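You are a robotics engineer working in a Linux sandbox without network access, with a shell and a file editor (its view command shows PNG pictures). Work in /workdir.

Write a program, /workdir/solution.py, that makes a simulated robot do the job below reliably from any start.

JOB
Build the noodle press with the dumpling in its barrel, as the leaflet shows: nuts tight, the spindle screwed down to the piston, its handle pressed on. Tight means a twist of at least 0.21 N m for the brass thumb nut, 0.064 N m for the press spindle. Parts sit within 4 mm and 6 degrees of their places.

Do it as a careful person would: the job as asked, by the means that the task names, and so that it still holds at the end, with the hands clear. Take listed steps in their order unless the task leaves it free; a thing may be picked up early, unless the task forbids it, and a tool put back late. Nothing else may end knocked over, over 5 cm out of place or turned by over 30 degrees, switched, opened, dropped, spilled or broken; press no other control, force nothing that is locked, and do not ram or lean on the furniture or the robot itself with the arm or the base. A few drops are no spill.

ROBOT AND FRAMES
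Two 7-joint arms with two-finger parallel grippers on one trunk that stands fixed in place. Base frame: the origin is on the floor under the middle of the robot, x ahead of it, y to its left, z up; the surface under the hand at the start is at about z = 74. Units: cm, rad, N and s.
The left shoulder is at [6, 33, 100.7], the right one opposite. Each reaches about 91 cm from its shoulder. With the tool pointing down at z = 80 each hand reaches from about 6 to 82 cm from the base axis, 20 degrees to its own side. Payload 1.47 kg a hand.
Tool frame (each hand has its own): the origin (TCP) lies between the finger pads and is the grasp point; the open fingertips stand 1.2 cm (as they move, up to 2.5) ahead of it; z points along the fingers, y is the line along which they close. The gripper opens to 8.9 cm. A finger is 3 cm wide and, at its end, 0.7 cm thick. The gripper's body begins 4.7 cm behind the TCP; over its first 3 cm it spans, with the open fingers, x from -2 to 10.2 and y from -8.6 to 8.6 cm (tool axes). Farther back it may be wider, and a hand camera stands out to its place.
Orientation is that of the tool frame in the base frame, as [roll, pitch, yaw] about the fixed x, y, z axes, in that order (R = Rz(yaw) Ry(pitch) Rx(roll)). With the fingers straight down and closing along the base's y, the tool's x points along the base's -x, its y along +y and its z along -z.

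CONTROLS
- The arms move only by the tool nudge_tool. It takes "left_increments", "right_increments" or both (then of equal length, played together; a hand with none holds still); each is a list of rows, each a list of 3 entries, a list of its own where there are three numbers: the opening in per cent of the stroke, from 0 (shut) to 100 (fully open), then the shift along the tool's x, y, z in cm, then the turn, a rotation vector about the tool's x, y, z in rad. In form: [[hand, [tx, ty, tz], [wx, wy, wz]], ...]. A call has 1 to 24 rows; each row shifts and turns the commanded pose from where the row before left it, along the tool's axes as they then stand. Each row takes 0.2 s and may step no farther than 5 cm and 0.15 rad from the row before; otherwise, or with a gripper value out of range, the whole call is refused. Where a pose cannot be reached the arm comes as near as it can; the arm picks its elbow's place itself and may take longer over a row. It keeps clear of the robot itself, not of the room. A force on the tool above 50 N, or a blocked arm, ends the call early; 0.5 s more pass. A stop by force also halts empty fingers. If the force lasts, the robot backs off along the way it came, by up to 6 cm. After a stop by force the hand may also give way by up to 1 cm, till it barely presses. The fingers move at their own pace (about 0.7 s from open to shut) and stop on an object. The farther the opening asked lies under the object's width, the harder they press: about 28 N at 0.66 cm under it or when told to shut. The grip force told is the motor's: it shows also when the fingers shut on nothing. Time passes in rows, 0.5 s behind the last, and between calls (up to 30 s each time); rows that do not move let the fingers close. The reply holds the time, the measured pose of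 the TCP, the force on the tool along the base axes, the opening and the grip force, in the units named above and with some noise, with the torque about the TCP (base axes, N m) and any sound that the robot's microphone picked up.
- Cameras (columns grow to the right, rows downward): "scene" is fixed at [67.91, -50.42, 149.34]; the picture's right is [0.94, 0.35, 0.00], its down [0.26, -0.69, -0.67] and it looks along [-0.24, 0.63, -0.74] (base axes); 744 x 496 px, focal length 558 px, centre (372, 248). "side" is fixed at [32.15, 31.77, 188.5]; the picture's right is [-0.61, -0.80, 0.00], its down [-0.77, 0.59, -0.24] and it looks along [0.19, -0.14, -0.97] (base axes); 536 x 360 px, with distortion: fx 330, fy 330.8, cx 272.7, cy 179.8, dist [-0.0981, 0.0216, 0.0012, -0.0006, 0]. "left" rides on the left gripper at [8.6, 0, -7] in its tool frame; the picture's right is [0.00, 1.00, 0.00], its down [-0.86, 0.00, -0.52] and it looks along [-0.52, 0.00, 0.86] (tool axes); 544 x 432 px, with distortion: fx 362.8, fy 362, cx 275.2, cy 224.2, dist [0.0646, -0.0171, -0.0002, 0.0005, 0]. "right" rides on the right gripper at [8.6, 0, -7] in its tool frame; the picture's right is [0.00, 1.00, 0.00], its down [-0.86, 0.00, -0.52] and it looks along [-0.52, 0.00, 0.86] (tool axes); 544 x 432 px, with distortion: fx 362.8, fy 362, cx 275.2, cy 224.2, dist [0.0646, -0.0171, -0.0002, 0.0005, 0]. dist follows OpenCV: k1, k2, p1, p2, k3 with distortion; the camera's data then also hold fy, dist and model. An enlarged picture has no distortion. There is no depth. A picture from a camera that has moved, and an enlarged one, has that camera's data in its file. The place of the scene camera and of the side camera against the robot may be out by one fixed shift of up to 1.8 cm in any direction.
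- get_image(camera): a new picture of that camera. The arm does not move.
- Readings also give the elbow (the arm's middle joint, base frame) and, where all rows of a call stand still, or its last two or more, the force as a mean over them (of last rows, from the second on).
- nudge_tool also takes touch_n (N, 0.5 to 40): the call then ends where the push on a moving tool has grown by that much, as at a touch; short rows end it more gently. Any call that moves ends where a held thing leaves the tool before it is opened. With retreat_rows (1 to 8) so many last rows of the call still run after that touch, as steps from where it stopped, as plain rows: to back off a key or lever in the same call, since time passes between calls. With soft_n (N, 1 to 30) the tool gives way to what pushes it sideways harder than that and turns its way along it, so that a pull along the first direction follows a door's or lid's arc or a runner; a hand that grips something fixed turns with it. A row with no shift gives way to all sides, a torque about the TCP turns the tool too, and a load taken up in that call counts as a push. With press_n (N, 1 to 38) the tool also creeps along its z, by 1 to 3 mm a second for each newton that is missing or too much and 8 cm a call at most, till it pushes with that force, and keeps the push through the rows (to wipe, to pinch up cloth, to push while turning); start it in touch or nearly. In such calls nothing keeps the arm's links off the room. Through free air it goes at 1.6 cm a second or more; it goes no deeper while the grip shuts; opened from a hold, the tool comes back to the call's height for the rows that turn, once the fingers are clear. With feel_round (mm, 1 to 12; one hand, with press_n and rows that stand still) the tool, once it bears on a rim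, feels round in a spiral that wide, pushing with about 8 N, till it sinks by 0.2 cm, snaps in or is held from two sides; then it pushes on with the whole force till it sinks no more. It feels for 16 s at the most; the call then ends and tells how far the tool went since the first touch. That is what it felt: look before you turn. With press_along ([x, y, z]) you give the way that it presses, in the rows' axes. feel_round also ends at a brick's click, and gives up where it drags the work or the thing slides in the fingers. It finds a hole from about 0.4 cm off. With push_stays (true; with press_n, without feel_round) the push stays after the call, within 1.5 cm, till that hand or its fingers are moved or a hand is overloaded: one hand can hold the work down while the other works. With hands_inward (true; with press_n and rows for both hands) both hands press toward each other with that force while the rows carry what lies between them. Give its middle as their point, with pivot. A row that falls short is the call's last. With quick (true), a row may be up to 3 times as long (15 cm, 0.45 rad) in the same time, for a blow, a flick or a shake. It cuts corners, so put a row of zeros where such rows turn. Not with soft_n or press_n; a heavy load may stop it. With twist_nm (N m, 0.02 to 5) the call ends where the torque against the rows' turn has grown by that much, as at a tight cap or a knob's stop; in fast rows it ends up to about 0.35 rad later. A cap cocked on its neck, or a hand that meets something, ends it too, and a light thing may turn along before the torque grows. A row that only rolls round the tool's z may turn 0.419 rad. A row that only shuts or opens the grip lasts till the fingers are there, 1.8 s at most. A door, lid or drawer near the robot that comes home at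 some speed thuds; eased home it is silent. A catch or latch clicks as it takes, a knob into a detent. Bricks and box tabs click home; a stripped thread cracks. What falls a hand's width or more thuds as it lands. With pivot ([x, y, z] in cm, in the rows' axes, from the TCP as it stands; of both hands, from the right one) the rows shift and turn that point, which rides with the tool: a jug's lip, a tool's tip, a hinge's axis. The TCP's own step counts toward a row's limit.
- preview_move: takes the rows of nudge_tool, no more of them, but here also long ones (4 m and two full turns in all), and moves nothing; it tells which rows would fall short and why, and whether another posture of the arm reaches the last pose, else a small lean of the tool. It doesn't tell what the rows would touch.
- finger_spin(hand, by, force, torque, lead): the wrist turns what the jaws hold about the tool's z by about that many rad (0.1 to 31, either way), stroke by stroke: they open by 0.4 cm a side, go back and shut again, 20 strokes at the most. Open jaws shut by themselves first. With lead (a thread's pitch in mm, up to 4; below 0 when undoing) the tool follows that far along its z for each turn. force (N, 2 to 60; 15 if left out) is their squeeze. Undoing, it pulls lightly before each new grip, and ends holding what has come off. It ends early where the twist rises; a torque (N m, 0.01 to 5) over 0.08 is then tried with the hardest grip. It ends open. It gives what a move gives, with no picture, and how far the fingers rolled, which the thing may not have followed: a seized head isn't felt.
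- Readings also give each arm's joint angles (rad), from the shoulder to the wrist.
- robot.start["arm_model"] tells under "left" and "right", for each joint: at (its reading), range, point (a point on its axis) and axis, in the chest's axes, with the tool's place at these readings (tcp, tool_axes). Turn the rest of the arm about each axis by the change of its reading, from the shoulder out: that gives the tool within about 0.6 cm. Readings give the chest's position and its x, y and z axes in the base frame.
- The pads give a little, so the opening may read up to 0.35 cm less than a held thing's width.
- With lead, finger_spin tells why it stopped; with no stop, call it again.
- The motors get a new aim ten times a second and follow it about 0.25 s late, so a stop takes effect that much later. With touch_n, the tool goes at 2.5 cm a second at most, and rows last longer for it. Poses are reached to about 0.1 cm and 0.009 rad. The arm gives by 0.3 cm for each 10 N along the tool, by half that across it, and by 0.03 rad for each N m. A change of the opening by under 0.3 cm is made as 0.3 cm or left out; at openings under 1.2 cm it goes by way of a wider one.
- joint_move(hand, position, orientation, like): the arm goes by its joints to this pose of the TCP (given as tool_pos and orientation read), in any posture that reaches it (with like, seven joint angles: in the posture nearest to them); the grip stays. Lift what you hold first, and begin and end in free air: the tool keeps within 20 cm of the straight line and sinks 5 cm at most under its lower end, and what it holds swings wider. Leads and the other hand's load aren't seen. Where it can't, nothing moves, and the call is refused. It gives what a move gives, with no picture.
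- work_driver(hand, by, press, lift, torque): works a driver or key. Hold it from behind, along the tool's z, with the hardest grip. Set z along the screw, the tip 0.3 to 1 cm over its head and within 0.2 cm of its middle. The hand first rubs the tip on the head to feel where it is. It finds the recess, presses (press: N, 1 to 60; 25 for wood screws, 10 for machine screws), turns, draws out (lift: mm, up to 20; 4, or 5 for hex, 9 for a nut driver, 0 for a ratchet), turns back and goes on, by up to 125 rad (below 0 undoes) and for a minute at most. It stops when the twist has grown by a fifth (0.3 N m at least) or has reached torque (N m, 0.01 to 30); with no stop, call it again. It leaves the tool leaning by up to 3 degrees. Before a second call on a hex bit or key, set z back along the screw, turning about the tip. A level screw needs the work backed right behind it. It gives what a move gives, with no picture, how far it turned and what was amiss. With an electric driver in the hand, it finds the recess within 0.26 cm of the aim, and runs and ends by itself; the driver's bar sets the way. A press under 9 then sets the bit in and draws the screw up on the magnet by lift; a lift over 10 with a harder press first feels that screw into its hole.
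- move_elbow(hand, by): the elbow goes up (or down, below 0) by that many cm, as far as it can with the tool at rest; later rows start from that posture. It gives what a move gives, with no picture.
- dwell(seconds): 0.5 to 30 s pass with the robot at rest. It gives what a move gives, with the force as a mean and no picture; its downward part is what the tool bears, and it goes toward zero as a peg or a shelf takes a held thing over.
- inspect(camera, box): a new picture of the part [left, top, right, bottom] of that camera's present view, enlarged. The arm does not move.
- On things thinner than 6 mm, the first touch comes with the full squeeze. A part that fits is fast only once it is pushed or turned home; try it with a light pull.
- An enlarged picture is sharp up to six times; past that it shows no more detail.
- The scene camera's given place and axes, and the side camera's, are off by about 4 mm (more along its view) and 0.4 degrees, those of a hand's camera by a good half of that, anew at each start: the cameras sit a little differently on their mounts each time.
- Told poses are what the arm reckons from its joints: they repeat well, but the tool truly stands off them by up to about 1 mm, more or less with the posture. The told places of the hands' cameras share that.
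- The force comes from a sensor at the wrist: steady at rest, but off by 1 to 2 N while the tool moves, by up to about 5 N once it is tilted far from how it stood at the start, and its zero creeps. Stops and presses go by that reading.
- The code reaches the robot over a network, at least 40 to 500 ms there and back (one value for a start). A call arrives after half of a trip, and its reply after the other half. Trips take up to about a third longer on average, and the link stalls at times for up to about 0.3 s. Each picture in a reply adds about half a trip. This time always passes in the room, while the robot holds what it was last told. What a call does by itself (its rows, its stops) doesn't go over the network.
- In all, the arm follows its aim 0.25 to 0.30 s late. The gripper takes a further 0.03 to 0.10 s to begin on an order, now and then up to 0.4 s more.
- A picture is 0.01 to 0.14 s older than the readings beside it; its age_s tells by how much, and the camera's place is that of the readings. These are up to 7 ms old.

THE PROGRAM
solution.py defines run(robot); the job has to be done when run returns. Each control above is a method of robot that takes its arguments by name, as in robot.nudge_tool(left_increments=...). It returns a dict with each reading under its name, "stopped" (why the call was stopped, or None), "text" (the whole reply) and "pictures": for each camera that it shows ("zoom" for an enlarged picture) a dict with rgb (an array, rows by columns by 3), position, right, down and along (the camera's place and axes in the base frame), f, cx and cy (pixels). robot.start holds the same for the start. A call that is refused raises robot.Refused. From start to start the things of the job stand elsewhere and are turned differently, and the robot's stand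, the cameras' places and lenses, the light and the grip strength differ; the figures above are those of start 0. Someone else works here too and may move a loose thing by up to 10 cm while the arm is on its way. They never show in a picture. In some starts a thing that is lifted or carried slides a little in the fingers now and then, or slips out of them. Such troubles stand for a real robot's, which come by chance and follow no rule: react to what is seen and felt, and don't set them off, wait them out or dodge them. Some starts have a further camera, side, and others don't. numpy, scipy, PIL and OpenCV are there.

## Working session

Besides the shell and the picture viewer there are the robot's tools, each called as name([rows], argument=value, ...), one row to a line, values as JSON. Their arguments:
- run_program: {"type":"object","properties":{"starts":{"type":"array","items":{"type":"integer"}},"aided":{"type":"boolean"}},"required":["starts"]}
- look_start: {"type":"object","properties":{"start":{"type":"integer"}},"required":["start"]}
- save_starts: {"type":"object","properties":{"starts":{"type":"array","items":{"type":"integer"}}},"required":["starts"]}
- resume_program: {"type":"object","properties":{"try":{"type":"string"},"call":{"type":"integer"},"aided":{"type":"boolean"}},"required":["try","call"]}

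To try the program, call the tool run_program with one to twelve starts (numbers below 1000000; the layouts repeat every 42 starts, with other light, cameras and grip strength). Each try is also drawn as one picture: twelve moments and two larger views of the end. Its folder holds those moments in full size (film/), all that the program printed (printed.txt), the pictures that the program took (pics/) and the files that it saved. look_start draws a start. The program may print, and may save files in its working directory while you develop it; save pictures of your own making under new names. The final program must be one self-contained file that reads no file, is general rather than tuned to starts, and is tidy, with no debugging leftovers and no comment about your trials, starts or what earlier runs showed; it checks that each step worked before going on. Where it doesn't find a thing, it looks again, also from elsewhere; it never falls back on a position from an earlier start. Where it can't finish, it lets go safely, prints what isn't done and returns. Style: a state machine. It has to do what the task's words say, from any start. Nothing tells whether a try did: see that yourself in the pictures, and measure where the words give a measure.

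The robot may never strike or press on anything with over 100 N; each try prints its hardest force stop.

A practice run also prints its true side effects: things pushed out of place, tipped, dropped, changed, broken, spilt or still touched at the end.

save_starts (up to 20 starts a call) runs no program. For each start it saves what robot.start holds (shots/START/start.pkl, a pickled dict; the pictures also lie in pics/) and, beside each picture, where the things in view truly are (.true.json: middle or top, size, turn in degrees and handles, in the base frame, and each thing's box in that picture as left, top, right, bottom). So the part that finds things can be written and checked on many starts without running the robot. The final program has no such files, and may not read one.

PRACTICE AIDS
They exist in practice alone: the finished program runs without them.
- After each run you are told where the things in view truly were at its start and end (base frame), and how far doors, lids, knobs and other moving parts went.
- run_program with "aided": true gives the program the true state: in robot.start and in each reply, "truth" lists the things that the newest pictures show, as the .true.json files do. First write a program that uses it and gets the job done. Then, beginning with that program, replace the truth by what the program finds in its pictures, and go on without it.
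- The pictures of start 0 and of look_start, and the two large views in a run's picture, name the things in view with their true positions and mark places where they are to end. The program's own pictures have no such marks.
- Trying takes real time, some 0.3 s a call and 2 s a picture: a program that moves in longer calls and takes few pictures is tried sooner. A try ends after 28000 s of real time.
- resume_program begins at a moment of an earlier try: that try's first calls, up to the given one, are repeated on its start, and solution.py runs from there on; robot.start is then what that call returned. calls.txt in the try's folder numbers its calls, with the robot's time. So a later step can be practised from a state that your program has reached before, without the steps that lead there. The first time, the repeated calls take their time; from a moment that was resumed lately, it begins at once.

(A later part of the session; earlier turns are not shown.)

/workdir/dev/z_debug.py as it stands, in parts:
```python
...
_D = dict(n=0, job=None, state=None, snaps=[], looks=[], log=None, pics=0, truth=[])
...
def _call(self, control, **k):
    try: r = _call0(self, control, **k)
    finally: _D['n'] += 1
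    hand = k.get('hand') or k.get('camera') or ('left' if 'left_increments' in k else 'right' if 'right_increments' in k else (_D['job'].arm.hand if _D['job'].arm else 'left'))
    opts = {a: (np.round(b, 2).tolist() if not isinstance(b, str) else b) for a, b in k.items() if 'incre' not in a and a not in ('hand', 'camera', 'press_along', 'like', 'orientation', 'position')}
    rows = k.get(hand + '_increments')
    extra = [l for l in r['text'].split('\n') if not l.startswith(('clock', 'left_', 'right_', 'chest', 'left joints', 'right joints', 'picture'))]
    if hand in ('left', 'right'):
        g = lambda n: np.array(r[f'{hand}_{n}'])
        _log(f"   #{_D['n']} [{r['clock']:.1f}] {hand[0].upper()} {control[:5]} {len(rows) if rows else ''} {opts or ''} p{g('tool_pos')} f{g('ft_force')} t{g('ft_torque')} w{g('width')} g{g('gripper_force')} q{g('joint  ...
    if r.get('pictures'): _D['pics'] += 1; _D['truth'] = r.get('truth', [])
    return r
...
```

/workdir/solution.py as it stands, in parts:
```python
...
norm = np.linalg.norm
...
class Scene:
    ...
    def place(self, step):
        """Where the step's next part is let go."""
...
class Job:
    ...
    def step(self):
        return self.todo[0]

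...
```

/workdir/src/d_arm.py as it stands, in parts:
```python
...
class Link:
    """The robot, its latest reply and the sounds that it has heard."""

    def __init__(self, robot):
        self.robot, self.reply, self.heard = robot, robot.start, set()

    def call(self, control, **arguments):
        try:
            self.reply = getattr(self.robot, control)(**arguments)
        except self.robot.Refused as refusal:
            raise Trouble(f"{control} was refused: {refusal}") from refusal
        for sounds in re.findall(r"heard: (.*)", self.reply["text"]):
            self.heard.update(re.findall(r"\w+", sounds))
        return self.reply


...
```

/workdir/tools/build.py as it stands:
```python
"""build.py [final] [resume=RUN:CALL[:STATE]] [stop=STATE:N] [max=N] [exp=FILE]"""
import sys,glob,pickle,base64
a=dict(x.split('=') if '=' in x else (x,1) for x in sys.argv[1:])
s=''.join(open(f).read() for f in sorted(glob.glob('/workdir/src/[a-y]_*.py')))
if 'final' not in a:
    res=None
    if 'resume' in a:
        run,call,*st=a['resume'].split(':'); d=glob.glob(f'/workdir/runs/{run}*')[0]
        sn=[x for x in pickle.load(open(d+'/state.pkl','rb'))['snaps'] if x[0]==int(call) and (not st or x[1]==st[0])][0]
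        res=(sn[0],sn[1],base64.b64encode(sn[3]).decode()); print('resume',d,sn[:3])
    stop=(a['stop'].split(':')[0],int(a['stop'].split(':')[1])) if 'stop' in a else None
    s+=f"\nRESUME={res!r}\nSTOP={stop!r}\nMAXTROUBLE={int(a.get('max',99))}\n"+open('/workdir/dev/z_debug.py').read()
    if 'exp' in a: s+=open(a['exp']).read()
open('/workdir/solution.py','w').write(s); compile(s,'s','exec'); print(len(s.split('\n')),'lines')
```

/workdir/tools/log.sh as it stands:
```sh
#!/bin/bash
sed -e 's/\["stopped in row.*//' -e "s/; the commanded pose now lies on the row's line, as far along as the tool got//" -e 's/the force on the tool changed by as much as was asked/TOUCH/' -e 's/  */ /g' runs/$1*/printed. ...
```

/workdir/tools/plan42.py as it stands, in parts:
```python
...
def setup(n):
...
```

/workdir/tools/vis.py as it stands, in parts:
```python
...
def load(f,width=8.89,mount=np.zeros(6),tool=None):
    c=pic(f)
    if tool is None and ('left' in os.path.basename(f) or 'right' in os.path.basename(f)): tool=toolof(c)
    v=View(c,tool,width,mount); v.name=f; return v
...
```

run_program(starts=[0,25,13,7], aided=true)

```text
start 0: the program ran to its end; ended at 13 s after 6 calls; force stops 0; side effects: none; picture: runs/028_start0/film.png
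truly, at the start (base frame, cm): cast iron press foot middle [61.2, 25.0, 75.6], turned -90.0 degrees; catch dish middle [49.5, 48.2, 75.2], turned -94.0 degrees; three-cornered plate middle [52.4, 68.5, 74.8], turned -94.0 degrees; three-armed yoke middle [67.8, 67.3, 75.4], turned -94.0 degrees; press leg middle [72.2, 6.5, 84.4], turned -90.0 degrees; brass sleeve middle [62.7, 6.5, 79.1], turned -90.0 degrees; press leg middle [72.2, -1.0, 84.4], turned -90.0 degrees; brass sleeve middle [62.7, -1.0, 79.1], turned -90.0 degrees; press leg middle [72.2, -8.5, 84.4], turned -90.0 degrees; brass sleeve middle [62.7, -8.5, 79.1], turned -90.0 degrees; holed die cup middle [60.4, 46.3, 75.6], turned -94.0 degrees; press barrel middle [62.7, -18.0, 77.5], turned -90.0 degrees; rice dumpling middle [48.7, -18.0, 76.1], turned -90.0 degrees; press piston middle [54.2, -8.5, 77.0], turned -90.0 degrees; brass thumb nut middle [47.2, 6.5, 75.1], turned -90.0 degrees; brass thumb nut middle [47.2, -1.0, 75.1], turned -90.0 degrees
truly, at the end (base frame, cm): cast iron press foot middle [61.2, 25.0, 75.6], turned -90.0 degrees; catch dish middle [49.5, 48.2, 75.2], turned -94.0 degrees; three-cornered plate middle [52.4, 68.5, 74.8], turned -94.0 degrees; three-armed yoke middle [67.8, 67.3, 75.4], turned -94.0 degrees; press leg middle [72.2, 6.5, 84.4], turned -90.0 degrees; brass sleeve middle [62.7, 6.5, 79.1], turned -90.0 degrees; press leg middle [72.2, -1.0, 84.4], turned -90.0 degrees; brass sleeve middle [62.7, -1.0, 79.1], turned -90.0 degrees; press leg middle [72.2, -8.5, 84.4], turned -90.0 degrees; brass sleeve middle [62.7, -8.5, 79.1], turned -90.0 degrees; holed die cup middle [60.4, 46.3, 75.6], turned -94.0 degrees; press barrel middle [62.7, -18.0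, 77.5], turned -90.0 degrees; rice dumpling middle [48.7, -18.0, 76.1], turned -90.0 degrees; press piston middle [54.2, -8.5, 77.0], turned -90.0 degrees; brass thumb nut middle [47.2, 6.5, 75.1], turned -90.0 degrees; brass thumb nut middle [47.2, -1.0, 75.1], turned -90.0 degrees
Traceback (most recent call last):
  File "solution.py", line 1541, in run
    _D['job'] = job = Job(robot); job.run()
                                  ~~~~~~~^^
  File "solution.py", line 1064, in run
    state = self.enter(state)
  File "solution.py", line 1519, in _enter
    nxt = _enter0(self, state)
  File "solution.py", line 1074, in enter
    return getattr(self, state.name.lower())()
           ~~~~~~~~~~~~~~~~~~~~~~~~~~~~~~~~~^^
  File "solution.py", line 1117, in survey
    views[arm] += self.look_round(arm, np.array([52, y, TRAY]), [(0, 22, 44)])
                  ~~~~~~~~~~~~~~~^^^^^^^^^^^^^^^^^^^^^^^^^^^^^^^^^^^^^^^^^^^^^
  File "solution.py", line 1100, in look_round
    views.append(arm.look())
                 ~~~~~~~~^^
  File "solution.py", line 1492, in _look
    v = _look0(self); job = _D['job']
  File "solution.py", line 793, in look
    self.call("get_image", camera=self.hand)
    ~~~~~~~~~^^^^^^^^^^^^^^^^^^^^^^^^^^^^^^^
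  File "solution.py", line 738, in call
    reply = self.link.call(control, **arguments)
  File "solution.py", line 1486, in _call
    _log(f"   #{_D['n']} [{r['clock']:.1f}] {hand[0].upper()} {control[:5]} {len(rows) if rows else ''} {opts or ''} p{g('tool_pos')} f{g('ft_force')} t{g('ft_torque')} w{g('width')} g{g('gripper_force')} q{g('joint angles')[[2,3,6]]}", ' | '.join(extra)[:200] if control != 'get_image' else '')
                           ~^^^^^^^^^
KeyError: 'clock'

start 25: the program ran to its end; ended at 12 s after 6 calls; force stops 0; side effects: none; picture: runs/028_start25/film.png
truly, at the start (base frame, cm): cast iron press foot middle [66.2, 10.0, 75.6], turned -90.0 degrees; catch dish middle [56.3, 32.2, 75.2], turned -88.0 degrees; three-cornered plate middle [56.9, 52.7, 74.8], turned -88.0 degrees; three-armed yoke middle [72.4, 53.3, 75.4], turned -88.0 degrees; press leg middle [77.2, -8.5, 84.4], turned -90.0 degrees; brass sleeve middle [67.7, -8.5, 79.1], turned -90.0 degrees; press leg middle [77.2, -16.0, 84.4], turned -90.0 degrees; brass sleeve middle [67.7, -16.0, 79.1], turned -90.0 degrees; press leg middle [77.2, -23.5, 84.4], turned -90.0 degrees; brass sleeve middle [67.7, -23.5, 79.1], turned -90.0 degrees; holed die cup middle [67.3, 31.6, 75.6], turned -88.0 degrees; press barrel middle [67.7, -33.0, 77.5], turned -90.0 degrees; rice dumpling middle [53.7, -33.0, 76.1], turned -90.0 degrees; press piston middle [59.2, -23.5, 77.0], turned -90.0 degrees; brass thumb nut middle [52.2, -8.5, 75.1], turned -90.0 degrees; brass thumb nut middle [52.2, -16.0, 75.1], turned -90.0 degrees
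truly, at the end (base frame, cm): cast iron press foot middle [66.2, 10.0, 75.6], turned -90.0 degrees; catch dish middle [56.3, 32.2, 75.2], turned -88.0 degrees; three-cornered plate middle [56.9, 52.7, 74.8], turned -88.0 degrees; three-armed yoke middle [72.4, 53.3, 75.4], turned -88.0 degrees; press leg middle [77.2, -8.5, 84.4], turned -90.0 degrees; brass sleeve middle [67.7, -8.5, 79.1], turned -90.0 degrees; press leg middle [77.2, -16.0, 84.4], turned -90.0 degrees; brass sleeve middle [67.7, -16.0, 79.1], turned -90.0 degrees; press leg middle [77.2, -23.5, 84.4], turned -90.0 degrees; brass sleeve middle [67.7, -23.5, 79.1], turned -90.0 degrees; holed die cup middle [67.3, 31.6, 75.6], turned -88.0 degrees; press barrel middle [67.7, -33.0, 77.5], turned -90.0 degrees; rice dumpling middle [53.7, -33.0, 76.1], turned -90.0 degrees; press piston middle [59.2, -23.5, 77.0], turned -90.0 degrees; brass thumb nut middle [52.2, -8.5, 75.1], turned -90.0 degrees; brass thumb nut middle [52.2, -16.0, 75.1], turned -90.0 degrees
Traceback (most recent call last):
  File "solution.py", line 1541, in run
    _D['job'] = job = Job(robot); job.run()
                                  ~~~~~~~^^
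  File "solution.py", line 1064, in run
    state = self.enter(state)
  File "solution.py", line 1519, in _enter
    nxt = _enter0(self, state)
  File "solution.py", line 1074, in enter
    return getattr(self, state.name.lower())()
           ~~~~~~~~~~~~~~~~~~~~~~~~~~~~~~~~~^^
  File "solution.py", line 1117, in survey
    views[arm] += self.look_round(arm, np.array([52, y, TRAY]), [(0, 22, 44)])
                  ~~~~~~~~~~~~~~~^^^^^^^^^^^^^^^^^^^^^^^^^^^^^^^^^^^^^^^^^^^^^
  File "solution.py", line 1100, in look_round
    views.append(arm.look())
                 ~~~~~~~~^^
  File "solution.py", line 1492, in _look
    v = _look0(self); job = _D['job']
  File "solution.py", line 793, in look
    self.call("get_image", camera=self.hand)
    ~~~~~~~~~^^^^^^^^^^^^^^^^^^^^^^^^^^^^^^^
  File "solution.py", line 738, in call
    reply = self.link.call(control, **arguments)
  File "solution.py", line 1486, in _call
    _log(f"   #{_D['n']} [{r['clock']:.1f}] {hand[0].upper()} {control[:5]} {len(rows) if rows else ''} {opts or ''} p{g('tool_pos')} f{g('ft_force')} t{g('ft_torque')} w{g('width')} g{g('gripper_force')} q{g('joint angles')[[2,3,6]]}", ' | '.join(extra)[:200] if control != 'get_image' else '')
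                           ~^^^^^^^^^
KeyError: 'clock'

start 13: the program ran to its end; ended at 14 s after 6 calls; force stops 0; side effects: none; picture: runs/028_start13/film.png
truly, at the start (base frame, cm): cast iron press foot middle [55.5, 24.9, 75.6], turned -87.0 degrees; catch dish middle [44.7, 46.6, 75.2], turned -92.0 degrees; three-cornered plate middle [46.9, 67.0, 74.8], turned -92.0 degrees; three-armed yoke middle [62.4, 66.4, 75.4], turned -92.0 degrees; press leg middle [67.2, 6.5, 84.4], turned -90.0 degrees; brass sleeve middle [57.7, 6.5, 79.1], turned -90.0 degrees; press leg middle [67.2, -1.0, 84.4], turned -90.0 degrees; brass sleeve middle [57.7, -1.0, 79.1], turned -90.0 degrees; press leg middle [67.2, -8.5, 84.4], turned -90.0 degrees; brass sleeve middle [57.7, -8.5, 79.1], turned -90.0 degrees; holed die cup middle [55.7, 45.1, 75.6], turned -92.0 degrees; press barrel middle [57.7, -18.0, 77.5], turned -90.0 degrees; rice dumpling middle [43.7, -18.0, 76.1], turned -90.0 degrees; press piston middle [49.2, -8.5, 77.0], turned -90.0 degrees; brass thumb nut middle [42.2, 6.5, 75.1], turned -90.0 degrees; brass thumb nut middle [42.2, -1.0, 75.1], turned -90.0 degrees
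truly, at the end (base frame, cm): cast iron press foot middle [55.5, 24.9, 75.6], turned -87.0 degrees; catch dish middle [44.7, 46.6, 75.2], turned -92.0 degrees; three-cornered plate middle [46.9, 67.0, 74.8], turned -92.0 degrees; three-armed yoke middle [62.4, 66.4, 75.4], turned -92.0 degrees; press leg middle [67.2, 6.5, 84.4], turned -90.0 degrees; brass sleeve middle [57.7, 6.5, 79.1], turned -90.0 degrees; press leg middle [67.2, -1.0, 84.4], turned -90.0 degrees; brass sleeve middle [57.7, -1.0, 79.1], turned -90.0 degrees; press leg middle [67.2, -8.5, 84.4], turned -90.0 degrees; brass sleeve middle [57.7, -8.5, 79.1], turned -90.0 degrees; holed die cup middle [55.7, 45.1, 75.6], turned -92.0 degrees; press barrel middle [57.7, -18.0, 77.5], turned -90.0 degrees; rice dumpling middle [43.7, -18.0, 76.1], turned -90.0 degrees; press piston middle [49.2, -8.5, 77.0], turned -90.0 degrees; brass thumb nut middle [42.2, 6.5, 75.1], turned -90.0 degrees; brass thumb nut middle [42.2, -1.0, 75.1], turned -90.0 degrees
Traceback (most recent call last):
  File "solution.py", line 1541, in run
    _D['job'] = job = Job(robot); job.run()
                                  ~~~~~~~^^
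  File "solution.py", line 1064, in run
    state = self.enter(state)
  File "solution.py", line 1519, in _enter
    nxt = _enter0(self, state)
  File "solution.py", line 1074, in enter
    return getattr(self, state.name.lower())()
           ~~~~~~~~~~~~~~~~~~~~~~~~~~~~~~~~~^^
  File "solution.py", line 1117, in survey
    views[arm] += self.look_round(arm, np.array([52, y, TRAY]), [(0, 22, 44)])
                  ~~~~~~~~~~~~~~~^^^^^^^^^^^^^^^^^^^^^^^^^^^^^^^^^^^^^^^^^^^^^
  File "solution.py", line 1100, in look_round
    views.append(arm.look())
                 ~~~~~~~~^^
  File "solution.py", line 1492, in _look
    v = _look0(self); job = _D['job']
  File "solution.py", line 793, in look
    self.call("get_image", camera=self.hand)
    ~~~~~~~~~^^^^^^^^^^^^^^^^^^^^^^^^^^^^^^^
  File "solution.py", line 738, in call
    reply = self.link.call(control, **arguments)
  File "solution.py", line 1486, in _call
    _log(f"   #{_D['n']} [{r['clock']:.1f}] {hand[0].upper()} {control[:5]} {len(rows) if rows else ''} {opts or ''} p{g('tool_pos')} f{g('ft_force')} t{g('ft_torque')} w{g('width')} g{g('gripper_force')} q{g('joint angles')[[2,3,6]]}", ' | '.join(extra)[:200] if control != 'get_image' else '')
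                           ~^^^^^^^^^
KeyError: 'clock'

start 7: the program ran to its end; ended at 13 s after 6 calls; force stops 0; side effects: none; picture: runs/028_start7/film.png
truly, at the start (base frame, cm): cast iron press foot middle [51.2, 20.0, 75.6], turned -90.0 degrees; catch dish middle [40.7, 40.0, 75.2], turned -90.0 degrees; three-cornered plate middle [42.0, 60.5, 74.8], turned -90.0 degrees; three-armed yoke middle [57.5, 60.5, 75.4], turned -90.0 degrees; press leg middle [62.2, 1.5, 84.4], turned -90.0 degrees; brass sleeve middle [52.7, 1.5, 79.1], turned -90.0 degrees; press leg middle [62.2, -6.0, 84.4], turned -90.0 degrees; brass sleeve middle [52.7, -6.0, 79.1], turned -90.0 degrees; press leg middle [62.2, -13.5, 84.4], turned -90.0 degrees; brass sleeve middle [52.7, -13.5, 79.1], turned -90.0 degrees; holed die cup middle [51.7, 39.0, 75.6], turned -90.0 degrees; press barrel middle [52.7, -23.0, 77.5], turned -90.0 degrees; rice dumpling middle [38.7, -23.0, 76.1], turned -90.0 degrees; press piston middle [44.2, -13.5, 77.0], turned -90.0 degrees; brass thumb nut middle [37.2, 1.5, 75.1], turned -90.0 degrees; brass thumb nut middle [37.2, -6.0, 75.1], turned -90.0 degrees
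truly, at the end (base frame, cm): cast iron press foot middle [51.2, 20.0, 75.6], turned -90.0 degrees; catch dish middle [40.7, 40.0, 75.2], turned -90.0 degrees; three-cornered plate middle [42.0, 60.5, 74.8], turned -90.0 degrees; three-armed yoke middle [57.5, 60.5, 75.4], turned -90.0 degrees; press leg middle [62.2, 1.5, 84.4], turned -90.0 degrees; brass sleeve middle [52.7, 1.5, 79.1], turned -90.0 degrees; press leg middle [62.2, -6.0, 84.4], turned -90.0 degrees; brass sleeve middle [52.7, -6.0, 79.1], turned -90.0 degrees; press leg middle [62.2, -13.5, 84.4], turned -90.0 degrees; brass sleeve middle [52.7, -13.5, 79.1], turned -90.0 degrees; holed die cup middle [51.7, 39.0, 75.6], turned -90.0 degrees; press barrel middle [52.7, -23.0, 77.5], turned -90.0 degrees; rice dumpling middle [38.7, -23.0, 76.1], turned -90.0 degrees; press piston middle [44.2, -13.5, 77.0], turned -90.0 degrees; brass thumb nut middle [37.2, 1.5, 75.1], turned -90.0 degrees; brass thumb nut middle [37.2, -6.0, 75.1], turned -90.0 degrees
Traceback (most recent call last):
  File "solution.py", line 1541, in run
    _D['job'] = job = Job(robot); job.run()
                                  ~~~~~~~^^
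  File "solution.py", line 1064, in run
    state = self.enter(state)
  File "solution.py", line 1519, in _enter
    nxt = _enter0(self, state)
  File "solution.py", line 1074, in enter
    return getattr(self, state.name.lower())()
           ~~~~~~~~~~~~~~~~~~~~~~~~~~~~~~~~~^^
  File "solution.py", line 1117, in survey
    views[arm] += self.look_round(arm, np.array([52, y, TRAY]), [(0, 22, 44)])
                  ~~~~~~~~~~~~~~~^^^^^^^^^^^^^^^^^^^^^^^^^^^^^^^^^^^^^^^^^^^^^
  File "solution.py", line 1100, in look_round
    views.append(arm.look())
                 ~~~~~~~~^^
  File "solution.py", line 1492, in _look
    v = _look0(self); job = _D['job']
  File "solution.py", line 793, in look
    self.call("get_image", camera=self.hand)
    ~~~~~~~~~^^^^^^^^^^^^^^^^^^^^^^^^^^^^^^^
  File "solution.py", line 738, in call
    reply = self.link.call(control, **arguments)
  File "solution.py", line 1486, in _call
    _log(f"   #{_D['n']} [{r['clock']:.1f}] {hand[0].upper()} {control[:5]} {len(rows) if rows else ''} {opts or ''} p{g('tool_pos')} f{g('ft_force')} t{g('ft_torque')} w{g('width')} g{g('gripper_force')} q{g('joint angles')[[2,3,6]]}", ' | '.join(extra)[:200] if control != 'get_image' else '')
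                           ~^^^^^^^^^
KeyError: 'clock'
```

```bash
cd /workdir; python3 - <<'EOF'
p='src/d_arm.py'; s=open(p).read()
s=s.replace('''            self.reply = getattr(self.robot, control)(**arguments)
''','''            reply = getattr(self.robot, control)(**arguments)
''').replace('''re.findall(r"heard: (.*)", self.reply["text"]):
            self.heard.update(re.findall(r"\\w+", sounds))
        return self.reply''','''re.findall(r"heard: (.*)", reply["text"]):
            self.heard.update(re.findall(r"\\w+", sounds))
        self.reply = {**self.reply, "stopped": None, **reply}
        return self.reply''')
s=s.replace('"""The robot, its latest reply and','"""The robot, its latest readings and')
open(p,'w').write(s)
p='dev/z_debug.py'; s=open(p).read()
s=s.replace("if r.get('pictures'): _D['pics'] += 1;","if control == 'get_image': _D['pics'] += 1;")
open(p,'w').write(s)
EOF
cat > tools/dry.py <<'EOF'
"""dry run of solution.py with a kinematic fake robot and no vision"""
import sys,os; sys.path.insert(0,'/workdir/tools')
import plan42,pickle,numpy as np
from scipy.spatial.transform import Rotation
os.makedirs('/tmp/dry',exist_ok=True); os.chdir('/tmp/dry')
G={'__name__':'solution'}; exec(compile(open('/workdir/solution.py').read(),'solution.py','exec'),G)
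Pose,rot=G['Pose'],G['rot']
class Fake:
    class Refused(Exception): pass
    def __init__(s,n):
        s.start=pickle.load(open(f'/workdir/shots/{n}/start.pkl','rb')); s.r={k:v for k,v in s.start.items() if k not in('pictures','arm_model')}; s.turned=0
    def pose(s,h): return Pose(s.r[h+'_tool_pos'],Rotation.from_euler('xyz',s.r[h+'_orientation']).as_matrix())
    def set(s,h,P): s.r[h+'_tool_pos']=P.p.tolist(); s.r[h+'_orientation']=Rotation.from_matrix(P.R).as_euler('xyz').tolist()
    def nudge_tool(s,left_increments=None,right_increments=None,**k):
        h='left' if left_increments else 'right'; rows=left_increments or right_increments; assert 1<=len(rows)<=24
        job=G['_D']['job']; s.r['stopped']=None; s.r['text']=''
        for o,t,w in rows:
            assert 0<=o<=100.0001 and np.linalg.norm(t)<=5 and (np.linalg.norm(w)<=0.15 or (not any(t) and not any(w[:2]) and abs(w[2])<0.419)),(o,t,w)
            P=s.pose(h)@Pose(t,rot(w)); s.r['clock']+=0.2
            if 'twist_nm' in k:
                s.turned+=np.linalg.norm(w)
                if s.turned>37: s.r['stopped']='twist'; break
            st=G['_D']['state'].name
            if st in('SEAT',) and job.arm.load and (P@job.arm.hold).p[2]<job.scene.place(job.step).p[2]-0.05: s.r['stopped']='touch'; s.r['text']='heard: snap'; s.turned=0; break
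            s.set(h,P); w=o*0.0889
            tight=job.todo and w<job.step.width and st not in('SURVEY','PRESS')
            s.r[h+'_width']=job.step.width if tight else w; s.r[h+'_gripper_force']=5 if tight else 0
        s.r['clock']+=0.8; return dict(s.r)
    def joint_move(s,hand,position,orientation,like):
        s.r[hand+'_tool_pos']=position; s.r[hand+'_orientation']=orientation; s.r[hand+'_joint angles']=like; return dict(s.r)
    def dwell(s,seconds): s.r['clock']+=seconds; return dict(s.r)
    def get_image(s,camera): return dict(text='',stopped=None,pictures={camera:s.start['pictures'][camera]})
for n in map(int,sys.argv[1:]):
    _,_,sc=plan42.setup(n); B=G['Body']; cp=lambda L:[B(b.kind,Pose(b.pose.p,b.pose.R)) for b in L]
    trays=[G['Tray'](t.pose(np.array([[-16.9,-19.5,0],[16.9,-19.5,0],[16.9,19.5,0],[-16.9,19.5,0]]))[:,:2]) for t in sc.trays]
    def stock(self,views): self.scene.loose,self.scene.press,self.scene.holders,self.scene.trays=cp(sc.loose),cp(sc.press),cp(sc.holders),trays
    G['Job'].take_stock=stock; G['find_trays']=lambda *a:trays; G['likeness']=lambda *a:0.8; G['_fit0']=lambda *a:np.zeros(6); G['_D']['n']=0
    print('start',n); G['run'](Fake(n))
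EOF
python3 tools/build.py; time python3 tools/dry.py 0 25
```

```text
1546 lines
start 0
The noodle press is built.
clock 1005.6000000000435 calls 599 left to do 0
start 25
The noodle press is built.
clock 1238.800000000079 calls 667 left to do 0
real	0m18.167s
user	0m17.700s
sys	0m0.803s
```

```bash
cd /workdir; python3 tools/build.py stop=CHOOSE:13 max=2
```

```text
1546 lines
```

run_program(starts=[0,25,13,7], aided=true)

```text
start 0: the program ran to its end; ended at 256 s after 127 calls; force stops 0; side effects: none; picture: runs/029_start0/film.png
truly, at the start (base frame, cm): cast iron press foot middle [61.2, 25.0, 75.6], turned -90.0 degrees; catch dish middle [49.5, 48.2, 75.2], turned -94.0 degrees; three-cornered plate middle [52.4, 68.5, 74.8], turned -94.0 degrees; three-armed yoke middle [67.8, 67.3, 75.4], turned -94.0 degrees; press leg middle [72.2, 6.5, 84.4], turned -90.0 degrees; brass sleeve middle [62.7, 6.5, 79.1], turned -90.0 degrees; press leg middle [72.2, -1.0, 84.4], turned -90.0 degrees; brass sleeve middle [62.7, -1.0, 79.1], turned -90.0 degrees; press leg middle [72.2, -8.5, 84.4], turned -90.0 degrees; brass sleeve middle [62.7, -8.5, 79.1], turned -90.0 degrees; holed die cup middle [60.4, 46.3, 75.6], turned -94.0 degrees; press barrel middle [62.7, -18.0, 77.5], turned -90.0 degrees; rice dumpling middle [48.7, -18.0, 76.1], turned -90.0 degrees; press piston middle [54.2, -8.5, 77.0], turned -90.0 degrees; brass thumb nut middle [47.2, 6.5, 75.1], turned -90.0 degrees; brass thumb nut middle [47.2, -1.0, 75.1], turned -90.0 degrees
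truly, at the end (base frame, cm): cast iron press foot middle [61.2, 25.0, 75.6], turned -90.0 degrees; catch dish middle [61.0, 25.2, 76.2], turned -79.0 degrees; three-cornered plate middle [62.9, 25.0, 83.6], turned -90.0 degrees; three-armed yoke middle [67.8, 67.3, 75.4], turned -94.0 degrees; press leg middle [68.4, 25.0, 85.4], turned -90.0 degrees; brass sleeve middle [62.7, 6.5, 79.1], turned -90.0 degrees; press leg middle [57.6, 31.2, 85.4], turned -150.0 degrees; brass sleeve middle [62.7, -1.0, 79.1], turned -90.0 degrees; press leg middle [57.6, 18.8, 85.4], turned -31.0 degrees; brass sleeve middle [62.7, -8.5, 79.1], turned -90.0 degrees; holed die cup middle [60.4, 46.3, 75.6], turned -94.0 degrees; press barrel middle [62.7, -18.0, 77.5], turned -90.0 degrees; rice dumpling middle [48.7, -18.0, 76.1], turned -90.0 degrees; press piston middle [54.2, -8.5, 77.0], turned -90.0 degrees; brass thumb nut middle [47.2, 6.5, 75.1], turned -90.0 degrees; brass thumb nut middle [47.2, -1.0, 75.1], turned -90.0 degrees
The noodle press is built.
clock 256.3 calls 127 left to do 13

start 25: the program ran to its end; ended at 175 s after 68 calls; force stops 0; side effects: press dish is still touched; press foot is still touched; picture: runs/029_start25/film.png
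truly, at the start (base frame, cm): cast iron press foot middle [66.2, 10.0, 75.6], turned -90.0 degrees; catch dish middle [56.3, 32.2, 75.2], turned -88.0 degrees; three-cornered plate middle [56.9, 52.7, 74.8], turned -88.0 degrees; three-armed yoke middle [72.4, 53.3, 75.4], turned -88.0 degrees; press leg middle [77.2, -8.5, 84.4], turned -90.0 degrees; brass sleeve middle [67.7, -8.5, 79.1], turned -90.0 degrees; press leg middle [77.2, -16.0, 84.4], turned -90.0 degrees; brass sleeve middle [67.7, -16.0, 79.1], turned -90.0 degrees; press leg middle [77.2, -23.5, 84.4], turned -90.0 degrees; brass sleeve middle [67.7, -23.5, 79.1], turned -90.0 degrees; holed die cup middle [67.3, 31.6, 75.6], turned -88.0 degrees; press barrel middle [67.7, -33.0, 77.5], turned -90.0 degrees; rice dumpling middle [53.7, -33.0, 76.1], turned -90.0 degrees; press piston middle [59.2, -23.5, 77.0], turned -90.0 degrees; brass thumb nut middle [52.2, -8.5, 75.1], turned -90.0 degrees; brass thumb nut middle [52.2, -16.0, 75.1], turned -90.0 degrees
truly, at the end (base frame, cm): cast iron press foot middle [66.2, 10.0, 75.6], turned -90.0 degrees; catch dish middle [64.9, 10.2, 76.9], turned -102.0 degrees; three-cornered plate middle [56.9, 52.7, 74.8], turned -88.0 degrees; three-armed yoke middle [72.4, 53.3, 75.4], turned -88.0 degrees; press leg middle [77.2, -8.5, 84.4], turned -90.0 degrees; brass sleeve middle [67.7, -8.5, 79.1], turned -90.0 degrees; press leg middle [77.2, -16.0, 84.4], turned -90.0 degrees; brass sleeve middle [67.7, -16.0, 79.1], turned -90.0 degrees; press leg middle [77.2, -23.5, 84.4], turned -90.0 degrees; brass sleeve middle [67.7, -23.5, 79.1], turned -90.0 degrees; holed die cup middle [67.3, 31.6, 75.6], turned -88.0 degrees; press barrel middle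 [67.7, -33.0, 77.5], turned -90.0 degrees; rice dumpling middle [53.7, -33.0, 76.1], turned -90.0 degrees; press piston middle [59.2, -23.5, 77.0], turned -90.0 degrees; brass thumb nut middle [52.2, -8.5, 75.1], turned -90.0 degrees; brass thumb nut middle [52.2, -16.0, 75.1], turned -90.0 degrees
  search dish after REACH (call 30)
  (call 51, SEAT)
dish: it does not go in
  (call 60, SEAT)
dish: it does not go in
  (call 68, SEAT)
clock 174.5 calls 68 left to do 18

start 13: the program ran to its end; ended at 274 s after 126 calls; force stops 0; side effects: none; picture: runs/029_start13/film.png
truly, at the start (base frame, cm): cast iron press foot middle [55.5, 24.9, 75.6], turned -87.0 degrees; catch dish middle [44.7, 46.6, 75.2], turned -92.0 degrees; three-cornered plate middle [46.9, 67.0, 74.8], turned -92.0 degrees; three-armed yoke middle [62.4, 66.4, 75.4], turned -92.0 degrees; press leg middle [67.2, 6.5, 84.4], turned -90.0 degrees; brass sleeve middle [57.7, 6.5, 79.1], turned -90.0 degrees; press leg middle [67.2, -1.0, 84.4], turned -90.0 degrees; brass sleeve middle [57.7, -1.0, 79.1], turned -90.0 degrees; press leg middle [67.2, -8.5, 84.4], turned -90.0 degrees; brass sleeve middle [57.7, -8.5, 79.1], turned -90.0 degrees; holed die cup middle [55.7, 45.1, 75.6], turned -92.0 degrees; press barrel middle [57.7, -18.0, 77.5], turned -90.0 degrees; rice dumpling middle [43.7, -18.0, 76.1], turned -90.0 degrees; press piston middle [49.2, -8.5, 77.0], turned -90.0 degrees; brass thumb nut middle [42.2, 6.5, 75.1], turned -90.0 degrees; brass thumb nut middle [42.2, -1.0, 75.1], turned -90.0 degrees
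truly, at the end (base frame, cm): cast iron press foot middle [55.5, 24.9, 75.6], turned -87.0 degrees; catch dish middle [55.6, 25.2, 76.2], turned -97.0 degrees; three-cornered plate middle [55.8, 24.2, 83.6], turned -106.0 degrees; three-armed yoke middle [62.4, 66.4, 75.4], turned -92.0 degrees; press leg middle [60.8, 22.8, 85.3], turned -15.0 degrees; brass sleeve middle [57.7, 6.5, 79.1], turned -90.0 degrees; press leg middle [52.0, 31.6, 85.2], turned -79.0 degrees; brass sleeve middle [57.7, -1.0, 79.1], turned -90.0 degrees; press leg middle [48.7, 19.5, 85.2], turned -50.0 degrees; brass sleeve middle [57.7, -8.5, 79.1], turned -90.0 degrees; holed die cup middle [55.7, 45.1, 75.6], turned -92.0 degrees; press barrel middle [57.7, -18.0, 77.5], turned -90.0 degrees; rice dumpling middle [43.7, -18.0, 76.1], turned -90.0 degrees; press piston middle [49.2, -8.5, 77.0], turned -90.0 degrees; brass thumb nut middle [42.2, 6.5, 75.1], turned -90.0 degrees; brass thumb nut middle [42.2, -1.0, 75.1], turned -90.0 degrees
The noodle press is built.
clock 274.1 calls 126 left to do 13

start 7: the program ran to its end; ended at 294 s after 137 calls; force stops 0; side effects: press table is still touched; picture: runs/029_start7/film.png
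truly, at the start (base frame, cm): cast iron press foot middle [51.2, 20.0, 75.6], turned -90.0 degrees; catch dish middle [40.7, 40.0, 75.2], turned -90.0 degrees; three-cornered plate middle [42.0, 60.5, 74.8], turned -90.0 degrees; three-armed yoke middle [57.5, 60.5, 75.4], turned -90.0 degrees; press leg middle [62.2, 1.5, 84.4], turned -90.0 degrees; brass sleeve middle [52.7, 1.5, 79.1], turned -90.0 degrees; press leg middle [62.2, -6.0, 84.4], turned -90.0 degrees; brass sleeve middle [52.7, -6.0, 79.1], turned -90.0 degrees; press leg middle [62.2, -13.5, 84.4], turned -90.0 degrees; brass sleeve middle [52.7, -13.5, 79.1], turned -90.0 degrees; holed die cup middle [51.7, 39.0, 75.6], turned -90.0 degrees; press barrel middle [52.7, -23.0, 77.5], turned -90.0 degrees; rice dumpling middle [38.7, -23.0, 76.1], turned -90.0 degrees; press piston middle [44.2, -13.5, 77.0], turned -90.0 degrees; brass thumb nut middle [37.2, 1.5, 75.1], turned -90.0 degrees; brass thumb nut middle [37.2, -6.0, 75.1], turned -90.0 degrees
truly, at the end (base frame, cm): cast iron press foot middle [51.2, 20.0, 75.6], turned -90.0 degrees; catch dish middle [51.1, 20.2, 76.2], turned -76.0 degrees; three-cornered plate middle [53.2, 20.1, 95.8], turned -88.0 degrees; three-armed yoke middle [57.5, 60.5, 75.4], turned -90.0 degrees; press leg middle [58.5, 20.0, 85.5], turned 1.0 degrees; press leg middle [47.7, 26.3, 85.5], turned -59.0 degrees; brass sleeve middle [52.7, -6.0, 79.1], turned -90.0 degrees; press leg middle [47.6, 13.8, 85.4], turned -30.0 degrees; brass sleeve middle [52.7, -13.5, 79.1], turned -90.0 degrees; holed die cup middle [51.7, 39.0, 75.6], turned -90.0 degrees; press barrel middle [52.7, -23.0, 77.5], turned -90.0 degrees; rice dumpling middle [38.7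, -23.0, 76.1], turned -90.0 degrees; press piston middle [44.2, -13.5, 77.0], turned -90.0 degrees; brass thumb nut middle [37.2, 1.5, 75.1], turned -90.0 degrees; brass thumb nut middle [37.2, -6.0, 75.1], turned -90.0 degrees; brass thumb nut middle [37.2, -13.5, 75.1], turned -90.0 degrees
  (call 119, SEAT)
plate: it does not go in
  (call 128, SEAT)
plate: it does not go in
  (call 137, SEAT)
clock 294.4 calls 137 left to do 14
```

```bash
cd /workdir; ls runs/029_start0; cat > tools/lg.sh <<'EOF'
#!/bin/bash
# lg.sh RUN FROMCALL TOCALL
awk -v a=${2:-0} -v b=${3:-99999} '/^   #[0-9]+/{n=substr($1,2)+0} n>=a&&n<=b' /workdir/runs/$1*/log.txt | sed -e "s/; the commanded pose now lies on the row's line, as far along as the tool got//" -e 's/the force on the tool changed by as much as was asked/TOUCH/' -e 's/; the commanded pose is now the measured one//' -e 's/  */ /g' -e 's/\[ /[/g' -e 's/ \]/]/g' -e 's/(\(left\|right\) hand)//' -e "s/'//g"| grep -v "get_i"
EOF
chmod +x tools/lg.sh; tools/lg.sh 029_start0 0 66 | cut -c1-200
```

```text
calls.txt
film
film.png
log.txt
pics
printed.txt
solution.py
state.pkl
SURVEY dish call 0 t 0 
 #1 [0.8] R nudge 1 p[41.83 -19.62 110.01] f[0.1 0. 0.] t[-0.01 0.02 0.] w8.89 g0.1 q[-0.79 1.97 -2.44] 
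 #2 [4.4] R joint p[43.97 -58.95 110.03] f[-0.2 0.3 -0.2] t[-0.04 -0.01 -0.01] w8.89 g0.0 q[-0.05 1.72 0.01] 
 #3 [5.2] L nudge 1 p[45.92 22.72 110.02] f[0.1 -0.4 0.1] t[0.05 0.02 0.] w8.89 g0.0 q[-0.72 1.89 -2.71] 
 #4 [9.1] L joint p[43.98 59.03 110.] f[-0.2 -0.2 0.3] t[0.03 -0.03 0.] w8.89 g0.0 q[-0.15 1.72 0.01] 
 #5 [12.3] R nudge 13 p[53.54 -19.51 108.13] f[0.5 0.1 0.3] t[-0.02 0.09 0.] w8.89 g0.0 q[0.34 2.1 -0.09] 
 #7 [15.9] R nudge 13 p[43.98 -59.05 109.98] f[0.3 0.1 -0.1] t[-0.02 0.05 -0.01] w8.89 g0.0 q[-0.11 1.72 0.01] 
 #8 [19.1] L nudge 13 p[53.6 19.51 108.09] f[0.7 0.3 -0.5] t[-0.07 0.07 -0.02] w8.89 g0.0 q[0.26 2.1 -0.06] 
 #10 [22.4] L nudge 12 p[53.43 58.85 108.04] f[0. 0.3 0.2] t[-0.07 0.01 0.01] w8.89 g0.0 q[-0.13 1.94 0.01] 
 #12 [25.0] L nudge 6 p[43.95 58.93 110.08] f[0.4 -0.3 0.] t[0.04 0.06 0.01] w8.89 g0.1 q[-0.18 1.73 0.01] 
 #13 [30.2] R nudge 22 p[51.96 5.98 106.04] f[0.2 -0.1 -0.4] t[0.01 0.03 0.01] w8.89 g0.1 q[0.56 1.12 -1.27] 
 #15 [35.8] R nudge 24 p[64.44 -19.11 106.03] f[0.4 0.3 -0.2] t[-0.04 0.07 0.] w8.89 g0.1 q[-0.01 1.15 1.3] 
 #16 [36.8] R nudge 2 p[64.88 -20.18 105.99] f[0.1 -0.3 -0.1] t[0.04 0.02 0.01] w8.89 g0.0 q[-0.04 1.13 1.41] 
 #18 [41.2] R nudge 18 p[56.81 -7.99 104.08] f[0.6 0.6 0.4] t[-0.08 0.1 -0.03] w8.89 g0.0 q[0.12 2.1 0.] 
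 #20 [45.2] R nudge 16 p[44.24 -59.08 109.89] f[0.7 0. 0.9] t[-0.01 0.11 0.01] w8.89 g0.0 q[-0.41 1.71 0.01] 
 #21 [46.1] R nudge 1 p[44. -58.91 109.96] f[0.3 0. 0.] t[0. 0.05 0.] w8.89 g0.0 q[-0.41 1.73 0.02] 
 #22 [49.5] L nudge 13 p[52.03 71.55 105.84] f[-0.2 -0.2 0.2] t[0.02 -0.03 0.] w8.89 g0.3 q[-0.34 1.16 1.33] 
 #24 [55.1] L nudge 24 p[64.19 46.43 105.87] f[0.5 0. 0.] t[-0.01 0.08 0.] w8.89 g0.0 q[0.26 1.18 -1.23] 
 #25 [56.1] L nudge 2 p[64.82 45.31 105.88] f[0.5 -0.1 0.4] t[0.02 0.09 0.] w8.89 g0.1 q[0.28 1.15 -1.34] 
 #27 [60.5] L nudge 18 p[56.59 57.52 103.95] f[0. -0.1 0.2] t[-0.01 0.01 0.04] w8.89 g0.0 q[0.11 2.11 -0.02] 
mounts [[0.109, 0.213, -0.246, -0.001, 0.005, -0.002], [-0.33, -0.006, 0.513, 0.004, -0.002, -0.004]]
 plate [50.46 68.63 74.4] 115.6
 cup [60.29 46.26 74.4] 0.0
 barrel [62.64 -18.01 74.4] 0.0
 yoke [65.93 67.43 74.4] 115.6
 dumpling [48.59 -17.99 74.4] 0.0
 dish [49.39 48.09 74.4] 0.0
 piston [54.12 -8.46 74.4] 0.0
 nut [47.09 6.57 74.4] 0.0
 nut [47.08 -8.46 74.4] 0.0
 nut [47.08 -0.95 74.4] 0.0
 sleeve [62.67 -0.91 74.4] 0.0
 sleeve [62.66 -8.46 74.4] 0.0
 sleeve [62.67 6.61 74.4] 0.0
 handle [69.93 48.04 74.4] -4.4
 spindle [72.14 -17.98 74.5] 0.0
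 leg [72.2 -8.47 74.5] 0.0
 leg [72.17 -0.97 74.5] 0.0
 leg [72.17 6.56 74.5] 0.0
 foot [61.11 24.92 74.] 0.0
CHOOSE dish call 28 t 60 
REACH dish call 28 t 60 left lean 1 facing 345->0 
 #29 [85.0] L nudge 1 p[56.61 57.51 103.94] f[0. -0.1 0.2] t[-0.02 0. 0.03] w1.56 g0.0 q[0.11 2.11 -0.02] 
 #30 [88.3] L nudge 13 p[51.28 55.55 83.22] f[1.3 0.2 -0.3] t[-0.04 0.17 -0.11] w1.56 g0.0 q[0.08 1.61 -0.99] 
 TRUE catch dish [49.5, 48.2, 75.2] -94.0 0 [74.4, 76.1]
 fit dish d[0.04 -0.01 0.] r[0. 0. 0.] -> [49.43 48.08 74.4] top [49.43 48.08 76.1] yaw 0.0 like 0.91
 #32 [89.5] L nudge 1 p[51.41 55.3 80.15] f[1. -0.2 -0.9] t[-0.04 0.17 -0.1] w1.56 g0.0 q[0.09 1.61 -1.01] 
 TRUE catch dish [49.5, 48.2, 75.2] -94.0 0 [74.4, 76.1]
 fit dish d[0.03 -0.03 0.] r[0. 0. 0.] -> [49.47 48.05 74.4] top [49.47 48.05 76.1] yaw 0.0 like 0.85
GRASP dish call 33 t 90 
 #34 [91.9] L nudge 8 {touch_n: 7} p[50.99 53.7 77.35] f[1.4 0.5 -0.6] t[-0.09 0.2 -0.1] w1.56 g0.2 q[0.09 1.7 -1.01] 
 #35 [93.0] L nudge 1 p[50.96 53.79 77.44] f[1.5 0.7 1.1] t[-0.31 0.24 -0.1] w0.49 g25.8 q[0.09 1.69 -1.02] 
 #36 [94.6] L nudge 5 p[50.99 53.77 80.88] f[1.3 -0.1 -1.3] t[-0.02 0.18 -0.12] w0.42 g26.1 q[0.09 1.69 -0.99] 
ALIGN dish call 36 t 95 
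 #37 [97.2] L nudge 9 p[61.03 30.79 82.62] f[1.9 0.1 -1.] t[-0.03 0.24 -0.17] w0.42 g25.6 q[0.23 1.83 -0.48] 
 TRUE catch dish [61.0, 25.2, 80.0] -79.0 6 [78.5, 81.4]
 fit foot d[0.08 0.08 0.] r[0. 0. 0.04] -> [61.18 25.01 74.] top [61.18 25.01 77.2] yaw 0.1 like 0.61
 fit dish d[0.05 -0.01 0.] r[-0.01 0.02 -0.01] -> [61.12 24.86 79.59] top [61.13 24.86 81.29] yaw 15.1 like 0.18
 #39 [98.7] L nudge 3 p[61.06 30.95 79.9] f[1.6 0.5 -1.1] t[-0.08 0.2 -0.12] w0.42 g25.6 q[0.23 1.84 -0.52] 
 TRUE catch dish [61.1, 25.4, 77.2] -79.0 6 [75.7, 78.8]
 fit foot d[-0. -0.04 -0.] r[0. 0. 0.13] -> [61.18 24.97 74.] top [61.18 24.97 77.2] yaw 0.2 like 0.58
 fit dish d[0.18 0.02 0.01] r[-0.04 0.41 -0.22] -> [61.34 25.05 76.84] top [61.35 25.05 78.54] yaw 14.8 like 0.42
SEAT dish call 40 t 99 
 #41 [100.0] L nudge 2 p[60.91 30.89 79.53] f[1.8 0.2 -1.5] t[-0.08 0.23 -0.16] w0.42 g25.5 q[0.23 1.84 -0.52] 
 #42 [103.1] L nudge 12 {touch_n: 5} p[60.98 30.96 78.57] f[2. 1.3 2.7] t[-0.4 0.23 -0.14] w0.46 g25.9 q[0.24 1.84 -0.54] 
 #43 [104.9] L nudge 8 {touch_n: 4} p[61. 30.94 78.45] f[1.4 0.8 0.9] t[-0.32 0.19 -0.14] w0.49 g25.5 q[0.24 1.83 -0.55] stopped in row 6 : TOUCH
RELEASE dish call 43 t 105 
 #44 [105.9] L nudge 1 p[60.94 30.87 78.36] f[1.9 0.3 -0.7] t[-0.1 0.24 -0.17] w1.6 g0.0 q[0.24 1.84 -0.54] 
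 #45 [107.2] L nudge 3 p[60.83 32.68 81.27] f[1.5 0.1 -1.] t[-0.09 0.18 -0.13] w1.6 g0.0 q[0.22 1.82 -0.53] 
CHECK dish call 45 t 107 
 TRUE catch dish [61.0, 25.2, 76.2] -79.0 0 [75.4, 77.1]
 fit foot+ d[0.01 -0.01 -0.] r[0. 0. -0.08] -> [61.19 24.96 74.] top [61.19 24.96 77.2] yaw 0.1 like 0.64
 fit dish d[-0.16 0.23 0.07] r[-0.46 0.7 0.] -> [61.02 25.19 75.47] top [61.04 25.2 77.17] yaw 0.1 like 0.86
 verdict (0.8630051430563308, array([-0.16, 0.23, 0.07]), 0.014723336201713542)
CHOOSE leg call 46 t 107 
REACH leg call 46 t 107 left lean 15 facing 330->330 
 #47 [108.7] L nudge 1 p[60.86 32.67 81.27] f[1.6 0. -1.1] t[-0.08 0.21 -0.14] w3.0 g0.1 q[0.22 1.82 -0.53] 
 #48 [111.5] L nudge 11 p[70.03 7.64 102.27] f[0.9 -0.5 -0.5] t[0.06 0.11 0.01] w3.0 g0.0 q[0.23 1.18 -0.1] 
 TRUE press leg [72.2, 6.5, 84.4] -90.0 0 [74.5, 94.4]
 fit leg d[-0.04 -0.09 0.] r[0. 0. 0.] -> [72.13 6.48 74.5] top [72.13 6.48 94.4] yaw 0.0 like 0.62
 #50 [112.7] L nudge 1 p[69.94 7.78 99.36] f[0.9 -0.4 -0.7] t[0.05 0.11 0.01] w3.0 g0.1 q[0.23 1.27 -0.1] 
 TRUE press leg [72.2, 6.5, 84.4] -90.0 0 [74.5, 94.4]
 fit leg d[0.02 -0.07 0.] r[0. 0. 0.] -> [72.15 6.41 74.5] top [72.15 6.41 94.4] yaw 0.0 like 0.64
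GRASP leg call 51 t 113 
 #52 [117.4] L nudge 19 {touch_n: 7} p[71.99 6.56 91.13] f[0.8 -0.3 -0.2] t[0.02 0.09 0.01] w3.0 g0.1 q[0.21 1.29 -0.09] 
 #53 [118.4] L nudge 1 p[71.99 6.56 91.11] f[0.7 -0.2 -0.6] t[0.04 0.09 0.01] w0.8 g27.7 q[0.21 1.29 -0.09] 
 #54 [120.0] L nudge 5 p[71.96 6.57 94.62] f[1. 0.1 -2.1] t[-0.03 0.12 -0.02] w0.8 g28.1 q[0.21 1.23 -0.1] 
ALIGN leg call 54 t 120 
 #55 [122.2] L nudge 7 p[68.18 25.09 97.28] f[1. -0.2 -1.9] t[0.01 0.12 -0.02] w0.8 g27.8 q[0.21 1.65 -0.45] 
 TRUE press leg [68.4, 25.0, 90.6] -90.0 0 [80.7, 100.6]
 fit foot+ d[-0.03 -0.01 0.] r[0. 0. -0.14] -> [61.16 24.95 74.] top [61.16 24.95 77.2] yaw -0.0 like 0.72
 fit leg d[0.02 -0.13 0.01] r[-0.21 -0.16 -0.] -> [68.39 24.88 80.68] top [68.34 24.95 100.58] yaw 0.1 like 0.66
 #57 [123.8] L nudge 3 p[68.17 25.04 94.71] f[0.8 -0.3 -1.6] t[0.04 0.11 0.01] w0.8 g27.4 q[0.21 1.69 -0.44] 
 TRUE press leg [68.3, 25.0, 88.1] -90.0 1 [78.1, 98.0]
 fit foot+ d[-0.04 -0.01 -0.] r[0. 0. -0.01] -> [61.11 24.94 74.] top [61.11 24.94 77.2] yaw -0.0 like 0.72
 fit leg d[-0.06 -0.01 0.] r[0. 0.04 -0.] -> [68.26 24.95 78.11] top [68.29 24.87 98.01] yaw 0.1 like 0.69
SEAT leg call 58 t 124 
 #59 [125.2] L nudge 2 p[68.2 25.06 94.34] f[0.6 -0.3 -1.6] t[0.03 0.07 0.01] w0.8 g28.0 q[0.21 1.69 -0.44] 
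 #60 [129.0] L nudge 16 {touch_n: 5} p[68.29 25.03 92.86] f[0.6 0.1 -1.6] t[-0.03 0.1 -0.02] w0.8 g28.1 q[0.21 1.71 -0.44] 
 #61 [133.1] L nudge 17 {touch_n: 14} p[68.47 24.96 92.11] f[-1.1 0.5 7.8] t[-0.01 0.25 -0.01] w0.8 g27.9 q[0.2 1.72 -0.44] 
RELEASE leg call 61 t 133 
 #62 [134.9] L nudge 1 p[68.46 24.96 92.1] f[0.6 -0.3 -0.4] t[0.03 0.07 0.01] w3.0 g0.1 q[0.21 1.72 -0.44] 
 #63 [136.8] L nudge 6 p[66.37 26.08 99.69] f[0.8 -0.1 -0.7] t[-0.01 0.08 -0.01] w3.0 g0.0 q[0.21 1.69 -0.46] 
 #64 [137.6] L nudge 1 p[66.54 26.06 100.53] f[0.7 -0.6 -0.3] t[0.06 0.1 0.] w3.0 g0.0 q[0.21 1.67 -0.46] 
CHECK leg call 64 t 138 
 TRUE press leg [68.4, 25.0, 85.4] -90.0 0 [75.5, 95.4]
 fit foot+ d[0.03 0.01 -0.] r[0. 0. 0.12] -> [61.14 24.95 74.] top [61.14 24.95 77.2] yaw 0.1 like 0.68
 fit leg d[-0.01 -0.01 0.03] r[0.11 0.33 0.] -> [68.33 24.95 75.53] top [68.44 24.91 95.43] yaw 0.1 like 0.69
 verdict (0.6940965416596449, array([-0.01, -0.01, 0.03]), 0.006088900531153306)
CHOOSE leg call 65 t 138 
REACH leg call 65 t 138 left lean 15 facing 330->150 
 #66 [138.9] L nudge 1 p[66.52 26.05 100.55] f[0.5 -0.7 0.] t[0.08 0.08 0.01] w3.0 g0.1 q[0.21 1.67 -0.46] 
```

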